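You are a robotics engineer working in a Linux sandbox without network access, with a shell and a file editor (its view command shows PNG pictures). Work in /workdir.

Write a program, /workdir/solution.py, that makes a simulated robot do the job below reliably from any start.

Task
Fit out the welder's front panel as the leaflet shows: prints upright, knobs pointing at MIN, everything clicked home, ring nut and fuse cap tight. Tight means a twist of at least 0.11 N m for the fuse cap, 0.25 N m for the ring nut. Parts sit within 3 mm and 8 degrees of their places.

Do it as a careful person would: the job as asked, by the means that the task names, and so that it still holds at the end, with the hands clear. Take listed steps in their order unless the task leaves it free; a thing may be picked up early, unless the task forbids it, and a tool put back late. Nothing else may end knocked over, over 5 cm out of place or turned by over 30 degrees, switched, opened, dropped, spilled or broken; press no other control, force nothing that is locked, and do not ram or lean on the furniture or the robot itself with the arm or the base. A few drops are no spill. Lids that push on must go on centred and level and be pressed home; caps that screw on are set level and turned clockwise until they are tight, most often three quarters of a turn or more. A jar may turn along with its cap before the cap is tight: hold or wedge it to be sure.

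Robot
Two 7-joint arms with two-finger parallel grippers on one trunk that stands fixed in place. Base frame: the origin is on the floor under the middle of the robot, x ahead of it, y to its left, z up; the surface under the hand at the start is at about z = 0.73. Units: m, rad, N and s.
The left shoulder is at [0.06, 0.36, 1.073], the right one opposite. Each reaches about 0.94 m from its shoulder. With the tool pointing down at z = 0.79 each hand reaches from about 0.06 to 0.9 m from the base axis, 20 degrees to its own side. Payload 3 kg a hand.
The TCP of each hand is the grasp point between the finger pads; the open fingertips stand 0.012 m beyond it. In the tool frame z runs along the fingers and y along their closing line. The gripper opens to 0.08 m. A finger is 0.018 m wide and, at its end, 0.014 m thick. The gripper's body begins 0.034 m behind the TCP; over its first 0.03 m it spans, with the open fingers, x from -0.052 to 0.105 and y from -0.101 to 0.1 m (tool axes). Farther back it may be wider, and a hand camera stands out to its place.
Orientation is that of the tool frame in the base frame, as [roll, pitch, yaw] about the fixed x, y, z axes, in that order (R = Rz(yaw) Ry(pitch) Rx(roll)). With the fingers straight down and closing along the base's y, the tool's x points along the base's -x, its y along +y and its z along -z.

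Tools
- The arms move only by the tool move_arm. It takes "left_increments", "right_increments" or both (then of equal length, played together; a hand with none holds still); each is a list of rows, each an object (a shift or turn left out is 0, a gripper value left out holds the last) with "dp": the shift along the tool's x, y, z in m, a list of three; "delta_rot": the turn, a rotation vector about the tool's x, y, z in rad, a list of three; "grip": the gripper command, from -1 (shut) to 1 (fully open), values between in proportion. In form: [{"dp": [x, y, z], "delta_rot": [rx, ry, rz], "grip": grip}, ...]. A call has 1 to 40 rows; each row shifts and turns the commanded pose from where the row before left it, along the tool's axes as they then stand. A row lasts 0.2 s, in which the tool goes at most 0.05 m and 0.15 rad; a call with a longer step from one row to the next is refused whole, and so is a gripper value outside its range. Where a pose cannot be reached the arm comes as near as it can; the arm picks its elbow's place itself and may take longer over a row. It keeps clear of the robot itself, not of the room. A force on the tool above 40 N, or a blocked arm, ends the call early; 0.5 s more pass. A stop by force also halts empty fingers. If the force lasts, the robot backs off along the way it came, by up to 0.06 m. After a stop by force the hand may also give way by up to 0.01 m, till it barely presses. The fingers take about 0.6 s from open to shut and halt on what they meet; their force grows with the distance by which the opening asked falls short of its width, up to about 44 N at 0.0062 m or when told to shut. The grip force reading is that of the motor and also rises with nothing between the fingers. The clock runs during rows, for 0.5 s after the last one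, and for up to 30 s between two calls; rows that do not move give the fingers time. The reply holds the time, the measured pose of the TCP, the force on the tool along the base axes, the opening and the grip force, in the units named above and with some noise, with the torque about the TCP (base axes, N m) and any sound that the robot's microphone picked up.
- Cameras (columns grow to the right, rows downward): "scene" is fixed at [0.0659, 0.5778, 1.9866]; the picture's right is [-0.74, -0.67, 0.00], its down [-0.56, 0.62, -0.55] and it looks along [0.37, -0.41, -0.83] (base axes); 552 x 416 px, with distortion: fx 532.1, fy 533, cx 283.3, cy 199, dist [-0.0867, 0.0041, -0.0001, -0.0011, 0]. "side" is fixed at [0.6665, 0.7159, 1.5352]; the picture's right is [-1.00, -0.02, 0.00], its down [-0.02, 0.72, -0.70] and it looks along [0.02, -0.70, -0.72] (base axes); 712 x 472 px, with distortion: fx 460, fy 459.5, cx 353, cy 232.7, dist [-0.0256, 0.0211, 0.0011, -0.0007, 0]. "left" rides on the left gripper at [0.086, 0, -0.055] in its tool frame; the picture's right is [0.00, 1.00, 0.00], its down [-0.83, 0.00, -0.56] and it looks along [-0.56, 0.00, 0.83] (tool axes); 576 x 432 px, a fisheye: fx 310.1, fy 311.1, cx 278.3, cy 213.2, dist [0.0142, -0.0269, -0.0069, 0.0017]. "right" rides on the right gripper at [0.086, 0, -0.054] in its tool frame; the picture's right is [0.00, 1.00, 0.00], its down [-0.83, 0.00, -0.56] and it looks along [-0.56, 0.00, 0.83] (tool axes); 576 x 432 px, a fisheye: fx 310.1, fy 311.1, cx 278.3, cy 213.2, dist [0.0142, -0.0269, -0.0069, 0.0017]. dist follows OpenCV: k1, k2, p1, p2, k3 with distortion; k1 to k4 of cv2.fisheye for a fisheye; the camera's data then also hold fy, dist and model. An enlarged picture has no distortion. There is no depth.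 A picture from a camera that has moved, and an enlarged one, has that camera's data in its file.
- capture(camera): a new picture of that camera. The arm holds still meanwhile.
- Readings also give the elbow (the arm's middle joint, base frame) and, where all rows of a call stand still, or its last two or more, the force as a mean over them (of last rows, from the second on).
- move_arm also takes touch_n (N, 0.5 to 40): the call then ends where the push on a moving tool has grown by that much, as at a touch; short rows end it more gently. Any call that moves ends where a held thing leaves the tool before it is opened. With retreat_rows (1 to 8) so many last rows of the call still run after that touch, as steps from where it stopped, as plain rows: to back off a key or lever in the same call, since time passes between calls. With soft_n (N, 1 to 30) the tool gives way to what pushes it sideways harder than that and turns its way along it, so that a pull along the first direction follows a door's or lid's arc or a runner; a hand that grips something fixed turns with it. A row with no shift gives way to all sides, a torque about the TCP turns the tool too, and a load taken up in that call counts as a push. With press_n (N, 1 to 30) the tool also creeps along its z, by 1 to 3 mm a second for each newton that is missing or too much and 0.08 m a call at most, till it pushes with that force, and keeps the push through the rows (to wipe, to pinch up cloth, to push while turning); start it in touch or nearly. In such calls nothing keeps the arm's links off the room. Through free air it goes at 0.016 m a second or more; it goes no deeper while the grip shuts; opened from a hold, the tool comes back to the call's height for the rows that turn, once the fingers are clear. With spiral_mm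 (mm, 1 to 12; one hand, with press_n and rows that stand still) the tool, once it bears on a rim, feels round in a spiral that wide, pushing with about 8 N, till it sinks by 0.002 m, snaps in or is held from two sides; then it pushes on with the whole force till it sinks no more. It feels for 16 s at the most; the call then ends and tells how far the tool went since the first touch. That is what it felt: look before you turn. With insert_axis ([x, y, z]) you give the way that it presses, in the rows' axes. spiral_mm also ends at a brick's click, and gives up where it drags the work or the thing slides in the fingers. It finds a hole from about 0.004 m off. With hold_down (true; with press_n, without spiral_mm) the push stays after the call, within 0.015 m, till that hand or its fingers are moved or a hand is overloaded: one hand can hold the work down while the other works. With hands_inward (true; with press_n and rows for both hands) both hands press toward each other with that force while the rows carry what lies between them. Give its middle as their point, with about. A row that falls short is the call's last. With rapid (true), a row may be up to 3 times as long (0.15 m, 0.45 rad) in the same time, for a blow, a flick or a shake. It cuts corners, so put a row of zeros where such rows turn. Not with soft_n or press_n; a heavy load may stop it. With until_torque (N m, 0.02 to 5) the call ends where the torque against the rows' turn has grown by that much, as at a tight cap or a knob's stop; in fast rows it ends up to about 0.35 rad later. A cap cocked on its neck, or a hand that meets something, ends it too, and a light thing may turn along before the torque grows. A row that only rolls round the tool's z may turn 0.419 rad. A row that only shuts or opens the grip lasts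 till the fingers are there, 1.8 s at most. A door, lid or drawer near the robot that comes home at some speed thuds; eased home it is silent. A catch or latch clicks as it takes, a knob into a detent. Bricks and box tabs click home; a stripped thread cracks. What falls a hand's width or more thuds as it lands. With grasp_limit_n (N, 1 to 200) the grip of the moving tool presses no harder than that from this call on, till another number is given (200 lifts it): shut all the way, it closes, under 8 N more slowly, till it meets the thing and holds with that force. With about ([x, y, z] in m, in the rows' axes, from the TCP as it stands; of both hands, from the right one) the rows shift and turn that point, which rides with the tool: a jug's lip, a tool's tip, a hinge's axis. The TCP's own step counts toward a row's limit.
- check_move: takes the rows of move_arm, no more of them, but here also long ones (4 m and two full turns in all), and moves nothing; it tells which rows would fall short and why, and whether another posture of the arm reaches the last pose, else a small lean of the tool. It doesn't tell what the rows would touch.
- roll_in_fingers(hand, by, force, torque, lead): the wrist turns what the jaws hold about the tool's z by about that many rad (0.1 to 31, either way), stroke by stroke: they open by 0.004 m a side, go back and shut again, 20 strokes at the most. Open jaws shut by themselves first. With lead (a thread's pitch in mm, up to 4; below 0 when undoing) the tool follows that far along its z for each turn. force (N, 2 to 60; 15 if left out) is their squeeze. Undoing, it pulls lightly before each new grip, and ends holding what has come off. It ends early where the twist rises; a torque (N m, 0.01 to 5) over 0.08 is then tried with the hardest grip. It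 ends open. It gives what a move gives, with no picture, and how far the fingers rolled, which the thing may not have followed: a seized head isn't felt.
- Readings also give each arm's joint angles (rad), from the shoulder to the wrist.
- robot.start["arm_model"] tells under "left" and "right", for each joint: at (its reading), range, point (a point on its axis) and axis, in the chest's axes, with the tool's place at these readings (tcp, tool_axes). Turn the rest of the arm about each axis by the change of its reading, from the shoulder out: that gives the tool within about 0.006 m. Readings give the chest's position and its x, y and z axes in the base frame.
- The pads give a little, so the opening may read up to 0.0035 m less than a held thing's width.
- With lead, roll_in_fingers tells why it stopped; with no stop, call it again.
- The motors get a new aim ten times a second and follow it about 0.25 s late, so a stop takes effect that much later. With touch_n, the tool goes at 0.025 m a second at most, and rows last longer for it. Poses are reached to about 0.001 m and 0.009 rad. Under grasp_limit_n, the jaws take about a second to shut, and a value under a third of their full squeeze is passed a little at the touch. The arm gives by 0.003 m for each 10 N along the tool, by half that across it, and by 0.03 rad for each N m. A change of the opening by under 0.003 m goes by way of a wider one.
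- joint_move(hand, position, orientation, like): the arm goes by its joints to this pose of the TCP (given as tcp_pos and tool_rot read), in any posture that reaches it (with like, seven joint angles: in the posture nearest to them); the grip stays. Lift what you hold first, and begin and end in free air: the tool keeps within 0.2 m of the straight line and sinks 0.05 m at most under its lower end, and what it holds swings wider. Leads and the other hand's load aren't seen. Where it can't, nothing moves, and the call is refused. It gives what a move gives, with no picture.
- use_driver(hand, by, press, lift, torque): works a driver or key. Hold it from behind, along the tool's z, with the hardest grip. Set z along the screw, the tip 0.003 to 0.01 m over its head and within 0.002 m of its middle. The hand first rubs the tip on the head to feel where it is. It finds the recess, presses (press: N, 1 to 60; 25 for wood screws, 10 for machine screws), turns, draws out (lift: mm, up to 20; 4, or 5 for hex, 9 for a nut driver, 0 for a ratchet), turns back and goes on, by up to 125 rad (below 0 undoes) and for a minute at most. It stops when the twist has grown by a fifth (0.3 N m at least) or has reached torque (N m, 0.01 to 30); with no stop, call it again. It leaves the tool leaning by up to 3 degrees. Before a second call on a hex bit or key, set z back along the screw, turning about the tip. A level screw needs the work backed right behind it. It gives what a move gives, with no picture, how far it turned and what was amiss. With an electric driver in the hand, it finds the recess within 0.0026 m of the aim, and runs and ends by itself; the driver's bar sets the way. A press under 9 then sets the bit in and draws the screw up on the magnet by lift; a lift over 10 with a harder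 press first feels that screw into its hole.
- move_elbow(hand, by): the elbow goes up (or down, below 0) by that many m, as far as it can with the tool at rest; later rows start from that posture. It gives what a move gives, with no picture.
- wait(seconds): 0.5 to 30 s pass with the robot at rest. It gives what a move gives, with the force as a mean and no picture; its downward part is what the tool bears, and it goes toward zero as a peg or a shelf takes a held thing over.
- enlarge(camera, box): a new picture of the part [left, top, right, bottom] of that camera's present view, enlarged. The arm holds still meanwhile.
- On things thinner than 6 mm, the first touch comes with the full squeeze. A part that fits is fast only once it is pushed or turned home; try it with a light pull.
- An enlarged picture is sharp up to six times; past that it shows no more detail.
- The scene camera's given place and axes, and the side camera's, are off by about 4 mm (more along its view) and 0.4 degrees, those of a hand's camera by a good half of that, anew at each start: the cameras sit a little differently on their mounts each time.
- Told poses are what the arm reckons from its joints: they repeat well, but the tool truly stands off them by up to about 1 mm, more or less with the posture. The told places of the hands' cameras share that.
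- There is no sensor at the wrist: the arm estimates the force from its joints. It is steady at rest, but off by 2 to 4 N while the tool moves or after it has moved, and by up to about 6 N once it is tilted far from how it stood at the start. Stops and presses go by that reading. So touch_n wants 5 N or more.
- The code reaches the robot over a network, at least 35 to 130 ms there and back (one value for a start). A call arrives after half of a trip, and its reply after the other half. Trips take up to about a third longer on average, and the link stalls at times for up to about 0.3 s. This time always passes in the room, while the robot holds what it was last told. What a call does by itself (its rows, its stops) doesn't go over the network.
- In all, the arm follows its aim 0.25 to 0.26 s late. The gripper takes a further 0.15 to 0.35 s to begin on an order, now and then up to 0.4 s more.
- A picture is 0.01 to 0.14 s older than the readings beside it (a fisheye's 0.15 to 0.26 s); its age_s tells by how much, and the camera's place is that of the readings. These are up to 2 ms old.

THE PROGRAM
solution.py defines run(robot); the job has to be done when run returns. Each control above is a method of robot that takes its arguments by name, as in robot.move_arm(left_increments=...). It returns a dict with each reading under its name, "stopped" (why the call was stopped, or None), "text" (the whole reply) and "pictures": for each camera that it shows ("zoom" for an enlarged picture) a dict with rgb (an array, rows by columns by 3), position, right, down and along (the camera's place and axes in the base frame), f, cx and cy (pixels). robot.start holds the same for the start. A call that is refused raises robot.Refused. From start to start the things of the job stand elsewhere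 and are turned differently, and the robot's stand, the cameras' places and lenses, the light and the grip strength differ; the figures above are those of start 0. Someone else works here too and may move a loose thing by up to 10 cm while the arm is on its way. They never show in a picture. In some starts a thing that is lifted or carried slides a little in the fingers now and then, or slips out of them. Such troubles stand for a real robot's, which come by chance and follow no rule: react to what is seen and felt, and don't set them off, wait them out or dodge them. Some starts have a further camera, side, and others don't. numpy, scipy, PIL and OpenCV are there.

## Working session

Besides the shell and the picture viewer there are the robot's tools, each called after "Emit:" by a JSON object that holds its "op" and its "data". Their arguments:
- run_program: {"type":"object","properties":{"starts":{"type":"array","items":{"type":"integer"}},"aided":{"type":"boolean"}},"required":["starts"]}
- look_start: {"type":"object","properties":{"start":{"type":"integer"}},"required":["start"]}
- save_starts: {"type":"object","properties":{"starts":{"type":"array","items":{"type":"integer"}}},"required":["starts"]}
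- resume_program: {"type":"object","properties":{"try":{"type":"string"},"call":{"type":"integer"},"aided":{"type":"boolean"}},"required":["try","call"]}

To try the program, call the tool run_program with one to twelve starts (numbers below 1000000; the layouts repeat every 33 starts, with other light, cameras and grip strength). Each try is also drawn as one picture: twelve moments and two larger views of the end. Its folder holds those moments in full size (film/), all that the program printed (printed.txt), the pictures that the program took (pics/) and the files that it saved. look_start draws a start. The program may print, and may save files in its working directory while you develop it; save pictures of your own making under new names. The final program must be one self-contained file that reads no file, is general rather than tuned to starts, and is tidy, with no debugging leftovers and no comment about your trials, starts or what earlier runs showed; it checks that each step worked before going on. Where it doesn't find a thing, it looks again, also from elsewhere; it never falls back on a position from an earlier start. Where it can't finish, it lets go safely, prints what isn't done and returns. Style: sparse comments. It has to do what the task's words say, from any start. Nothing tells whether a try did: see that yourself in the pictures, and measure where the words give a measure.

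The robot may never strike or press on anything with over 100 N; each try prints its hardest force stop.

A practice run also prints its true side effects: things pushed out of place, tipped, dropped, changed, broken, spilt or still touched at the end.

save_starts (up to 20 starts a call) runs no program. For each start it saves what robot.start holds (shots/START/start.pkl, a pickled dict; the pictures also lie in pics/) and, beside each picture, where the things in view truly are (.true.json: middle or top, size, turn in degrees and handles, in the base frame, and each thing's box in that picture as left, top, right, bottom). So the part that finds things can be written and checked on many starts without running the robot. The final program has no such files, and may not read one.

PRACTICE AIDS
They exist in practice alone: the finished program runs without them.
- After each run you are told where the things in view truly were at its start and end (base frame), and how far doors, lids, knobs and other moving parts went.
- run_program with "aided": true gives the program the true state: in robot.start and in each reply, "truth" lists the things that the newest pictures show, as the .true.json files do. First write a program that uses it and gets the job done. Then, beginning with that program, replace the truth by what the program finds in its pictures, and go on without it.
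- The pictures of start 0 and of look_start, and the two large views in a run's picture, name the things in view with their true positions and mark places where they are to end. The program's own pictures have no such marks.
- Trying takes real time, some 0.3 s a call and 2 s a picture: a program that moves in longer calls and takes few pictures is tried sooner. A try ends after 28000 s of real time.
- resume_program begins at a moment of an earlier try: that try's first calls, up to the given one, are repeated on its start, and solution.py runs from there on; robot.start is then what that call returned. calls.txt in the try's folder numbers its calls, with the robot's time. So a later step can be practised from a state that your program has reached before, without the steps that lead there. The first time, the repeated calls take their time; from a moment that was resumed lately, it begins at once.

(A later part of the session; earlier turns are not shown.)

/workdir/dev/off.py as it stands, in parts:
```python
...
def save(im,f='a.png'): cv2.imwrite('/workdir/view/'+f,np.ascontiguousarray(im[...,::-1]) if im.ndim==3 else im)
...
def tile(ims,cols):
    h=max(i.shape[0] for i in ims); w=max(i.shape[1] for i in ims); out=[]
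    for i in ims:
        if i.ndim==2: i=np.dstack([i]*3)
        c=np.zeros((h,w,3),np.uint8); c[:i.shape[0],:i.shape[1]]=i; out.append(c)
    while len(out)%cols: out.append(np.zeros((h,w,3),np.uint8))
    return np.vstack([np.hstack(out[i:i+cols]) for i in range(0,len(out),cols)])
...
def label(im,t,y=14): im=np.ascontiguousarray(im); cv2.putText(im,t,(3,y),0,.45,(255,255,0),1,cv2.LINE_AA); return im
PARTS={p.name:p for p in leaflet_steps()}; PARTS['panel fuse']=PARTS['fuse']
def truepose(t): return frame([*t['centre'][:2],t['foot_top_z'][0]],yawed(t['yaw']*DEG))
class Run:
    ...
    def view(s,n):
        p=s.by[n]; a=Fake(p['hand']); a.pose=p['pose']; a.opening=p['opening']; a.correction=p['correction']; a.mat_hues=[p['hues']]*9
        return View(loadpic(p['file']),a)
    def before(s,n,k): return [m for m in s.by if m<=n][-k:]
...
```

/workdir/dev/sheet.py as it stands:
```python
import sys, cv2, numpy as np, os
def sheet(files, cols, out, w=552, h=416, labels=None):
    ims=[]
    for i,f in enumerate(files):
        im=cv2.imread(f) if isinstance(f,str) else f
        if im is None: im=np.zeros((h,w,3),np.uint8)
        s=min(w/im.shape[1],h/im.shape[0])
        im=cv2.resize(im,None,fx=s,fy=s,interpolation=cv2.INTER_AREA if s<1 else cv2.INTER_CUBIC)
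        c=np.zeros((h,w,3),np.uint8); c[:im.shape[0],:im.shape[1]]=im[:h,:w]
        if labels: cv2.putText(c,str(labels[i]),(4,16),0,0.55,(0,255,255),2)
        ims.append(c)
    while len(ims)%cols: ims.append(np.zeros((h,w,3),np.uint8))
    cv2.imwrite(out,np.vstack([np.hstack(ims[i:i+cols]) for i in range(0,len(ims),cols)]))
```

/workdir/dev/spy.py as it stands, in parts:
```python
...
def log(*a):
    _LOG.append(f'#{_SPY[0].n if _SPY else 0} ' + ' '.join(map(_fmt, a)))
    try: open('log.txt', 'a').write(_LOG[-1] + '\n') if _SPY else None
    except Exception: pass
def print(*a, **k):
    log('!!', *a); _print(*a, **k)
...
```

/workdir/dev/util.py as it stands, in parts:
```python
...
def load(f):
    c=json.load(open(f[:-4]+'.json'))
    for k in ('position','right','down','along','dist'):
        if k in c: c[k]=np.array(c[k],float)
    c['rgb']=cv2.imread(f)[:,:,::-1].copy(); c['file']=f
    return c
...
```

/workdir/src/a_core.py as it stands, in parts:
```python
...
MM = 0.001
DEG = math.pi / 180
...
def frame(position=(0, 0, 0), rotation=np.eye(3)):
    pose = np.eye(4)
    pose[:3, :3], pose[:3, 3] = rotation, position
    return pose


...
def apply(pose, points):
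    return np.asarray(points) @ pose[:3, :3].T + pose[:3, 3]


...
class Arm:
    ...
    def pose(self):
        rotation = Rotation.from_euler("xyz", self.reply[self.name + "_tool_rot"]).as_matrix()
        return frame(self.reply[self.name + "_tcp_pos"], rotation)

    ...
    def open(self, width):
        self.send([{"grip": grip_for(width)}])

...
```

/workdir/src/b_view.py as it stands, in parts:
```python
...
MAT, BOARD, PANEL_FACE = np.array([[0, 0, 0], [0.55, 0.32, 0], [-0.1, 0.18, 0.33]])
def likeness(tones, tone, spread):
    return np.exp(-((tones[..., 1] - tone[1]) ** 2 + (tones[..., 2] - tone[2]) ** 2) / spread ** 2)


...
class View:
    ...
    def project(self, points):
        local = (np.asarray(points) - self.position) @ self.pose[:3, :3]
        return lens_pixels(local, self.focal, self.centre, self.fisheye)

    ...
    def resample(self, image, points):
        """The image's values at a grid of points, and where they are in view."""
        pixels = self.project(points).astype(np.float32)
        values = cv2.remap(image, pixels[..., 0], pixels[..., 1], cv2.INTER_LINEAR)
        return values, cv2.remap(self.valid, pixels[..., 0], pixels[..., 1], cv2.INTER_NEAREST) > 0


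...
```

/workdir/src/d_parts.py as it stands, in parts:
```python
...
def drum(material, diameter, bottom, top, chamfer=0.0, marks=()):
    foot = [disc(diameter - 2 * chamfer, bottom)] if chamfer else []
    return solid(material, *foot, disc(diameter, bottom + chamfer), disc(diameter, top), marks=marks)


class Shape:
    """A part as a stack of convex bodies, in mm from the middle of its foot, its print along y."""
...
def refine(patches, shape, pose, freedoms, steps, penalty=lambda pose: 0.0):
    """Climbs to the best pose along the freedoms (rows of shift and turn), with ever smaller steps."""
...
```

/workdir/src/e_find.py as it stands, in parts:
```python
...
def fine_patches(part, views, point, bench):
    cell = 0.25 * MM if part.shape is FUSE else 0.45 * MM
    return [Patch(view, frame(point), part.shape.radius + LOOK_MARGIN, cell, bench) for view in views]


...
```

```bash
cd /workdir; cut -c1-1600 runs/013_start34/log.txt
```

```text
#0 {'at': [0.02845, -0.26354, 0.0843, 2.29738, 0.02531, 1.10462, 0.10245], 'range': [[-2.86234, 2.86234], [-1.72788, 1.72788], [-2.86234, 2.86234], [0.10472, 3.03687], [-2.86234, 2.86234], [-0.57596, 3.12414], [-3.64774, 2.07694]], 'point': [[0.06, 0.36, 0.0], [0.06, 0.36, 0.0], [-0.0223, 0.3623, 0.3051], [0.0569, 0.3531, 0.3265], [0.4351, 0.3136, 0.2285], [0.4351, 0.3136, 0.2285], [0.5229, 0.3048, 0.1217]], 'axis': [[0.0, 0.0, -1.0], [0.0284, 0.9996, 0.0], [0.2604, -0.0074, -0.9655], [0.1096, 0.9937, 0.0219], [-0.89, 0.0883, 0.4474], [0.0984, 0.9951, -0.0007], [-0.0023, 0.0009, 1.0]], 'slides': [False, False, False, False, False, False, False], 'tcp': [0.5232, 0.3047, 0.0217], 'tool_axes': [[-1.0, -0.004, -0.0023], [-0.004, 1.0, -0.0009], [0.0023, -0.0009, -1.0]]}
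#1 right 8 2 [0.33, -0.36, 1.05] [0.1, -0.94, -0.1, 2.9, -0.09, 1.18, 0.07] [-0.14, -0.39, 1.33]
#2 left 6 4 [0.33, 0.36, 1.05] [-0, -0.94, 0, 2.9, 0, 1.18, 0] [-0.15, 0.36, 1.33]
#3 left 8 7 [0.49, 0.11, 0.98] [0.19, 0.14, 0.29, 2.1, 0.13, 1.22, 0.42] [0.18, 0.31, 1.37]
#6 left 4 11 [0.64, 0.11, 0.99] [0.19, 0.42, 0.23, 1.69, -0.02, 1.21, 0.42] [0.26, 0.3, 1.33]
#9 left 4 13 [0.77, 0.11, 1.01] [0.23, 0.73, 0.18, 1.16, -0.12, 1.26, 0.39] [0.32, 0.28, 1.25]
#12 left 6 16 [0.77, 0.32, 1.01] [-0.04, 0.55, 0.12, 1.46, -0.07, 1.14, 0.09] [0.3, 0.36, 1.3]
#15 left 4 18 [0.64, 0.32, 0.99] [-0.06, 0.26, 0.13, 1.9, -0.02, 1.16, 0.09] [0.22, 0.36, 1.36]
#18 left 4 21 [0.49, 0.32, 0.98] [-0.06, -0.02, 0.13, 2.3, 0.03, 1.21, 0.06] [0.14, 0.35, 1.39]
#21 left 6 25 [0.49, 0.53, 0.98] [-0.26, 0.06, -0.08, 2.21, -0.12, 1.22, -0.28] [0.16, 0.39, 1.38]
#24 left 4 28 [0.64, 0.53, 0.99] [-0.23, 0.34, -0.05, 1.8, -0.04, 1.19, -0.26] [0.24, 0.41, 1.34]
#27 left 4 30 [0.77, 0.53, 1.01] [-0.22, 0.62, -0.02, 1.33, 0.01, 1.19, -0.24] [0.31, 0.42, 1.28]
#30 left 13 35 [0.33, 0.36, 1.05] [-0.11, -0.94, 0.1, 2.9, 0.09, 1.18, -0.08] [-0.14, 0.33, 1.33]
#31 right 8 37 [0.49, -0.11, 0.98] [0.33, 0.14, 0.15, 2.1, 0.14, 1.22, 0.41] [0.18, -0.31, 1.37]
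#34 right 4 39 [0.63, -0.11, 0.99] [0.3, 0.41, 0.1, 1.69, 0.04, 1.21, 0.38] [0.25, -0.29, 1.33]
#37 right 4 42 [0.76, -0.11, 1.01] [0.3, 0.72, 0.06, 1.17, -0.04, 1.26, 0.36] [0.32, -0.28, 1.25]
#40 right 6 45 [0.77, -0.32, 1] [0.05, 0.55, 0, 1.45, 0, 1.14, 0.06] [0.3, -0.35, 1.3]
#43 right 4 47 [0.63, -0.32, 0.99] [0.05, 0.26, 0.01, 1.91, 0.01, 1.14, 0.05] [0.22, -0.35, 1.36]
#46 right 4 49 [0.49, -0.32, 0.98] [0.06, -0.02, 0.02, 2.3, 0.03, 1.21, 0.07] [0.14, -0.35, 1.39]
#49 right 4 53 [0.49, -0.44, 0.98] [-0.06, -0, -0.1, 2.28, -0.06, 1.21, -0.14] [0.14, -0.37, 1.39]
#52 right 4 56 [0.63, -0.44, 0.99] [-0.06, 0.28, -0.09, 1.88, 0, 1.16, -0.14] [0.22, -0.38, 1.35]
#55 right 4 59 [0.76, -0.44, 1] [-0.06, 0.56, -0.07, 1.44, 0.04, 1.15, -0.14] [0.3, -0.38, 1.3]
#58 right 13 73 [0.58, 0.03, 0.9] [0.74, 0.47, -0.07, 1.91, -0.36, 0.7, 1.48] [0.22, -0.22, 1.32]
#61 right 6 76 [0.6, -0.02, 0.92] [0.45, 0.41, 0.13, 1.93, -0.13, 0.75, 0.65] [0.24, -0.26, 1.33]
#64 right 10 80 [0.61, -0.1, 0.9] [0.01, 0.37, 0.41, 2.16, 0.07, 0.42, -0.73] [0.24, -0.33, 1.34]
#67 right 11 84 [0.67, -0.05, 0.93] [0.22, 0.61, 0.36, 1.61, -0.46, 1, -1.32] [0.29, -0.28, 1.29]
#70 right 8 87 [0.74, -0.07, 0.9] [0.05, 1.02, 0.54, 1.02, -0.23, 1.37, -2.15] [0.36, -0.3, 1.18]
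#73 right 22 93 [0.33, -0.36, 1.05] [-0.36, -0.98, 0.34, 2.89, 0.3, 1.22, -0.26] [-0.14, -0.26, 1.31]
#74 left 27 99 [0.71, -0.06, 0.92] [0.41, 1.03, 0.32, 0.87, -0.27, 1.34, -3.01] [0.33, 0.21, 1.17]
#77 left 8 103 [0.72, 0.01, 0.92] [0.35, 0.81, 0.2, 1.24, -0.1, 1.13, -2.09] [0.32, 0.25, 1.23]
#80 left 17 108 [0.64, -0.01, 0.93] [0.69, 0.68, -0.16, 1.42, 0.11, 1.24, -0.02] [0.27, 0.2, 1.27]
#83 left 4 110 [0.58, 0.03, 0.9] [0.74, 0.35, -0.16, 2.17, 0.12, 0.34, -0.04] [0.21, 0.25, 1.34]
#86 left 10 114 [0.58, -0.07, 0.9] [1.22, 0.61, -0.54, 1.8, 0.04, 0.73, 1.27] [0.18, 0.15, 1.29]
#89 left 13 118 [0.33, 0.36, 1.05] [0.76, -1.17, -0.67, 2.86, -0.62, 1.4, 0.58] [-0.1, 0.58, 1.26]
#90 elbow 119.5 [0.22, -0.95, -0.21, 2.89, -0.18, 1.2, 0.16] clock: 119.5
left_tcp_pos: [0.3296, 0.3596, 1.05]
left_tool_rot: [3.14, -0.002, 3.142]
left_force: [0.4, 0.7, 0.8]
left_moment: [-0.21, -0.05, 0.14]
left_opening: 0.08
left_grip_force: 0.2
left_joint 
#91 jm 120.6 [0, -0.93, 0, 2.89, -0, 1.18, 0] clock: 120.6
left_tcp_pos: [0.3297, 0.3595, 1.0501]
left_tool_rot: [3.14, -0.002, 3.14]
left_force: [0.7, 1.3, 0.7]
left_moment: [-0.45, 0.06, 0.03]
left_opening: 0.08
left_grip_force: 0.1
left_joint 
#92 elbow 121.7 [-0.27, -0.96, 0.26, 2.89, 0.23, 1.2, -0.2] clock: 121.7
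left_tcp_pos: [0.3298, 0.3595, 1.0502]
left_tool_rot: [3.14, -0.002, 3.142]
left_force: [1.4, 1.7, 2.0]
left_moment: [-0.43, 0.12, 0.01]
left_opening: 0.08
left_grip_force: 0.0
left_joint
#93 jm 122.9 [0, -0.93, 0, 2.9, -0, 1.18, 0] clock: 122.9
left_tcp_pos: [0.3297, 0.3596, 1.0501]
left_tool_rot: [3.14, -0.002, 3.142]
left_force: [0.7, 1.5, 1.1]
left_moment: [-0.36, 0.07, -0.07]
left_opening: 0.08
left_grip_force: 0.1
left_join
```

```bash
cd /workdir; export OMP_NUM_THREADS=1; rm -f view/a.png; python3 - <<'E'
exec(open('/workdir/dev/off.py').read())
import pickle
ch=np.array([pickle.load(open(f'shots/{i}/start.pkl','rb'))['chest position'] for i in range(40)]); print(ch.min(0),ch.max(0))
ims=[]
for r in ('012_start34','012_start36'):
    R=Run(r)
    n=[int(l.split()[0][1:]) for l in open(R.dir+'/log.txt') if l.split()[1]=='fuse'][0]
    for m in R.before(n,3):
        v=R.view(m); t=R.by[m]['truth'].get('panel fuse')
        if not t: continue
        c=np.array([*t['centre'][:2],0.76]); d=v.position-c; dist=np.linalg.norm(d); d/=dist; x=np.cross(v.pose[:3,1],d); x/=np.linalg.norm(x)
        plane=frame(c,np.column_stack([x,np.cross(d,x),d])); off=(np.indices((300,300))[::-1]-150)*0.00016
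        im,ok=v.resample(v.rgb,apply(plane,np.dstack([*off,0*off[0]])))
        ims.append(label(im[::-1].copy(),f'{m} d{dist:.2f} sl{np.arccos(d[2])/DEG:.0f} px{v.focal[0]/dist/1000:.1f}'))
    # other zooms that happen to show it
    k=0
    for m in R.by:
        t=R.by[m]['truth'].get('panel fuse')
        if R.by[m]['kind']!='enlarge' or not t or t['centre'][2]>0.755 or k>=1: continue
        v=R.view(m); c=np.array([*t['centre'][:2],0.76]); px=v.project(c)
        if not(30<px[0]<v.rgb.shape[1]-30 and 30<px[1]<v.rgb.shape[0]-30) or np.linalg.norm(v.position-c)>.25: continue
        d=v.position-c; dist=np.linalg.norm(d); d/=dist; x=np.cross(v.pose[:3,1],d); x/=np.linalg.norm(x)
        plane=frame(c,np.column_stack([x,np.cross(d,x),d])); off=(np.indices((300,300))[::-1]-150)*0.00016
        im,ok=v.resample(v.rgb,apply(plane,np.dstack([*off,0*off[0]]))); k+=1
        ims.append(label(im[::-1].copy(),f'{m} d{dist:.2f} sl{np.arccos(d[2])/DEG:.0f} px{v.focal[0]/dist/1000:.1f}'))
save(tile(ims,4))
E
```

```text
[-0.    -0.     1.073] [0.    0.    1.073]
```

View /workdir/view/a.png

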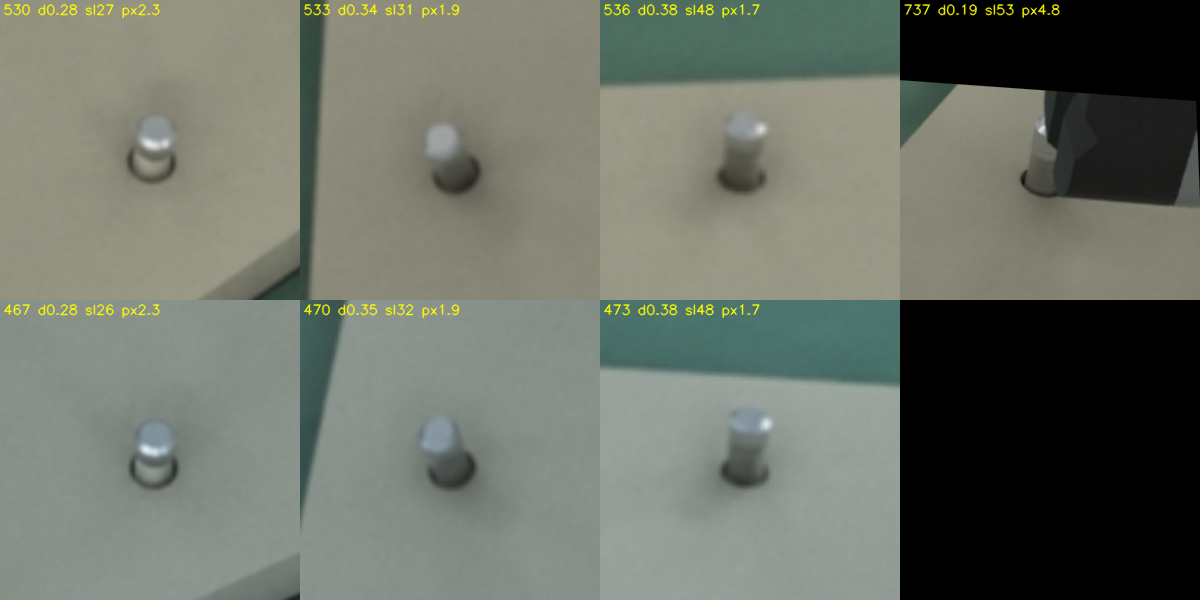

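```bash
cd /workdir; export OMP_NUM_THREADS=1; rm -f view/a.png; python3 - <<'E'
exec(open('/workdir/dev/off.py').read())
ims=[]
for r in ('012_start34','012_start36'):
    R=Run(r); out=[]
    for m in list(R.by)[::3]:
        v=R.view(m); logs=np.log(v.rgb.astype(np.float32)+10).mean(2)
        lv=np.median(logs-v.tones[...,0])
        mat=likeness(v.tones,MAT,.06)>.5
        out.append(f"{m}{R.by[m]['hand'][0]}{R.by[m]['kind'][0]}:{lv:.2f}"+('' if mat.mean()>.1 else '*'))
    print(' '.join(out))
    ns=[int(l.split()[0][1:]) for l in open(R.dir+'/log.txt') if l.split()[1]=='mounted']
    for n in ns[-8:]: ims.append(R.im(R.before(n,1)[0],300,.8))
save(tile(ims,4))
E
```

```text
5lc:4.49 14lc:4.37 23lc:4.58 33rc:4.60* 42rc:4.23 51rc:4.29 60re:4.45* 69re:4.39 79le:4.42 88le:4.40* 99re:4.57 127le:4.46 143le:4.47 167re:4.66 177re:4.59 199re:4.72 225re:4.72 250re:4.59 261le:4.51 284re:4.67 309re:4.71 333le:4.51 357re:4.48 385re:3.78* 395re:4.51 422le:4.40 443le:4.25* 459le:4.43 487le:4.42* 497re:4.27* 527re:4.22* 536re:4.50 545re:4.40 555re:4.40 565re:4.29 575re:4.26* 584re:4.41 599re:4.35 609re:4.36 619re:4.20* 628re:4.35 644le:4.48 653le:4.45 662lc:4.40 672lc:4.48 681lc:4.36 690lc:4.51 700rc:4.43 709rc:4.22 718rc:4.40 727re:4.33 737re:4.32 766re:4.69 785re:4.45* 802le:4.48 827le:4.49* 838re:4.60 866le:4.58* 885le:4.31*
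5lc:4.58 14lc:4.50 23lc:4.77 33rc:4.50 42rc:4.38 51rc:4.43 60re:4.51* 69re:4.39 79le:4.47 88le:4.51* 99re:4.55 127le:4.54 151re:4.75 172re:4.14* 189le:4.49 213re:4.67 241re:4.22* 251re:4.62 277re:4.41 298re:4.27* 315le:4.59 343le:4.42* 354re:4.23 376re:4.43 386re:4.26 395re:4.44 405re:4.41 415re:4.40 425re:4.30 434re:4.44 444re:4.37 454re:4.37 464re:4.23 473re:4.51 482re:4.39 497re:4.23 507re:4.35 517re:4.22 526re:4.37 539re:4.22 554re:4.34 564re:4.27 573re:4.37 589lc:4.42 598lc:4.47 607lc:4.53 617rc:4.40 626rc:4.30 635rc:4.29 644re:4.25 665re:4.24* 684le:4.58 712le:4.48* 722le:4.33 749le:4.54 768le:4.68* 784le:4.52 812le:3.71*
```

View /workdir/view/a.png

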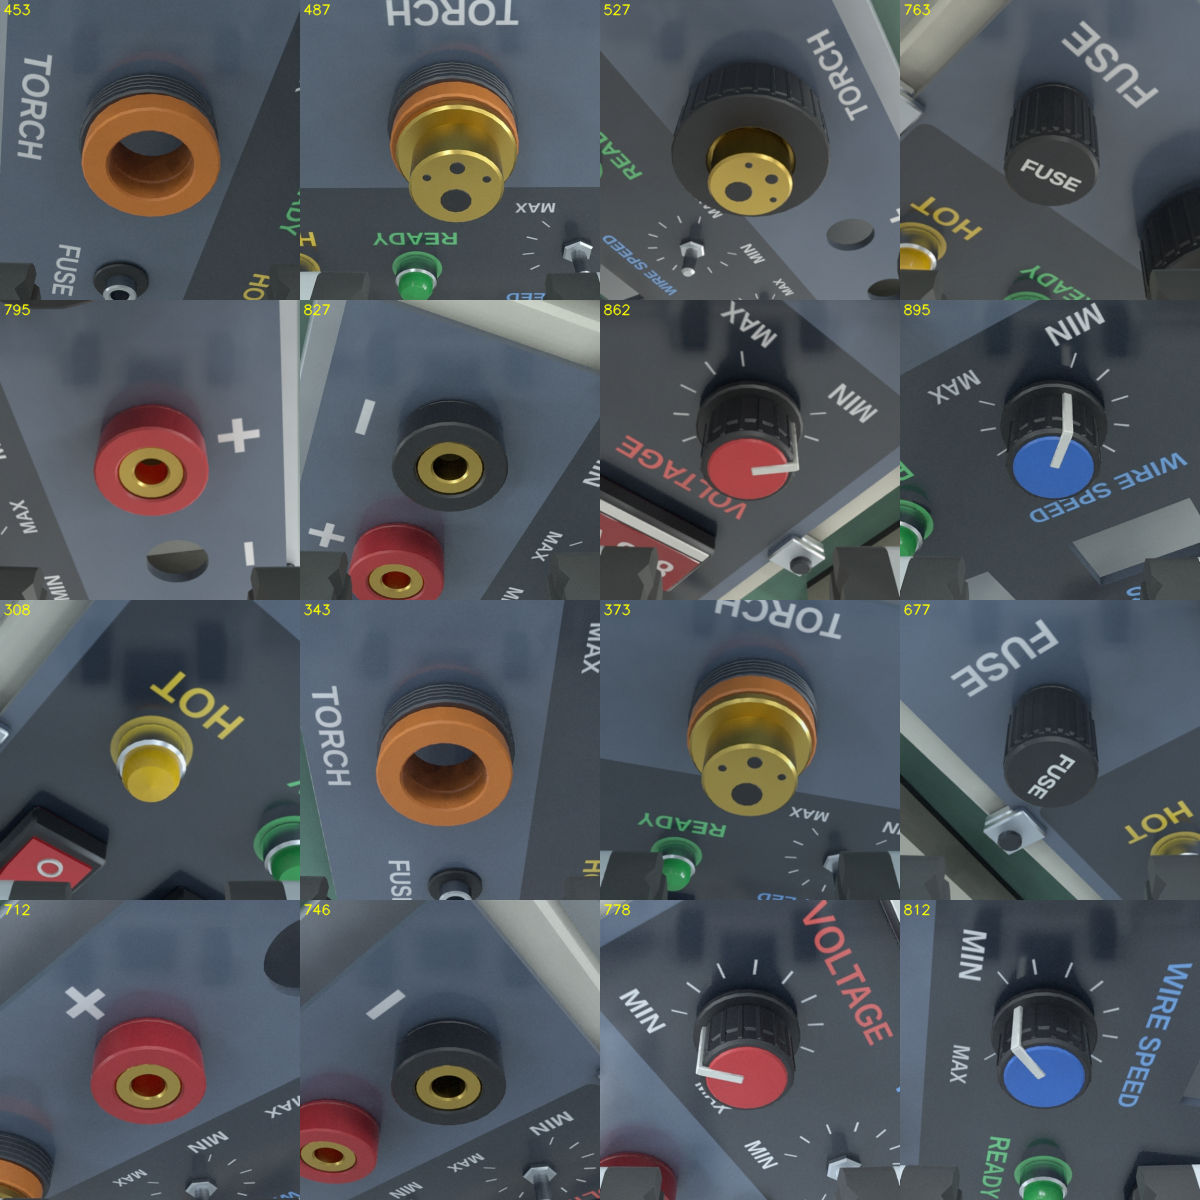

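```bash
cd /workdir; export OMP_NUM_THREADS=1; rm -f view/a.png; python3 - <<'E'
exec(open('/workdir/dev/off.py').read())
ims=[];P=PARTS['fuse cap']; acc=[]
for r in ('012_start34','012_start36'):
    R=Run(r); k=0
    for m in R.by:
        t=R.by[m]['truth'].get('fuse cap')
        if R.by[m]['kind']!='enlarge' or not t or t['centre'][2]>0.77 or t['tilt']: continue
        v=R.view(m); pose=truepose(t); px=v.project(pose[:3,3])
        if not(60<px[0]<v.rgb.shape[1]-60 and 60<px[1]<v.rgb.shape[0]-60) or np.linalg.norm(v.position-pose[:3,3])>.27: continue
        pa=fine_patches(P,[v],apply(pose,P.shape.middle),R.B)
        sh=Shape(drum('black',22.4,0,23))
        pose=refine(pa,sh,pose,np.eye(6)[:2],[1.5*MM,.5*MM])
        off=(np.indices((300,300))[::-1]-150)*0.0001
        im,ok=v.resample(v.rgb,apply(pose,np.dstack([off[0],-off[1],0*off[0]+0.023])))
        if np.arccos((v.position-pose[:3,3])[2]/np.linalg.norm(v.position-pose[:3,3]))<30*DEG: acc.append(im.astype(float))
        k+=1
        if k<=3: ims.append(label(im.copy(),f'{m}'))
a=np.mean(acc,0); a=cv2.resize(np.clip(a*1.5,0,255).astype(np.uint8),(900,900),interpolation=cv2.INTER_CUBIC)
for i in range(-10,11,2):
    cv2.line(a,(450+i*30,300),(450+i*30,600),(255,0,0) if i else (0,255,0),1); 
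    if abs(i)<5: cv2.line(a,(150,450+i*30),(750,450+i*30),(255,0,0) if i else (0,255,0),1)
print(len(acc))
save(np.vstack([tile(ims,3),a[100:800]]))
E
```

```text
16
```

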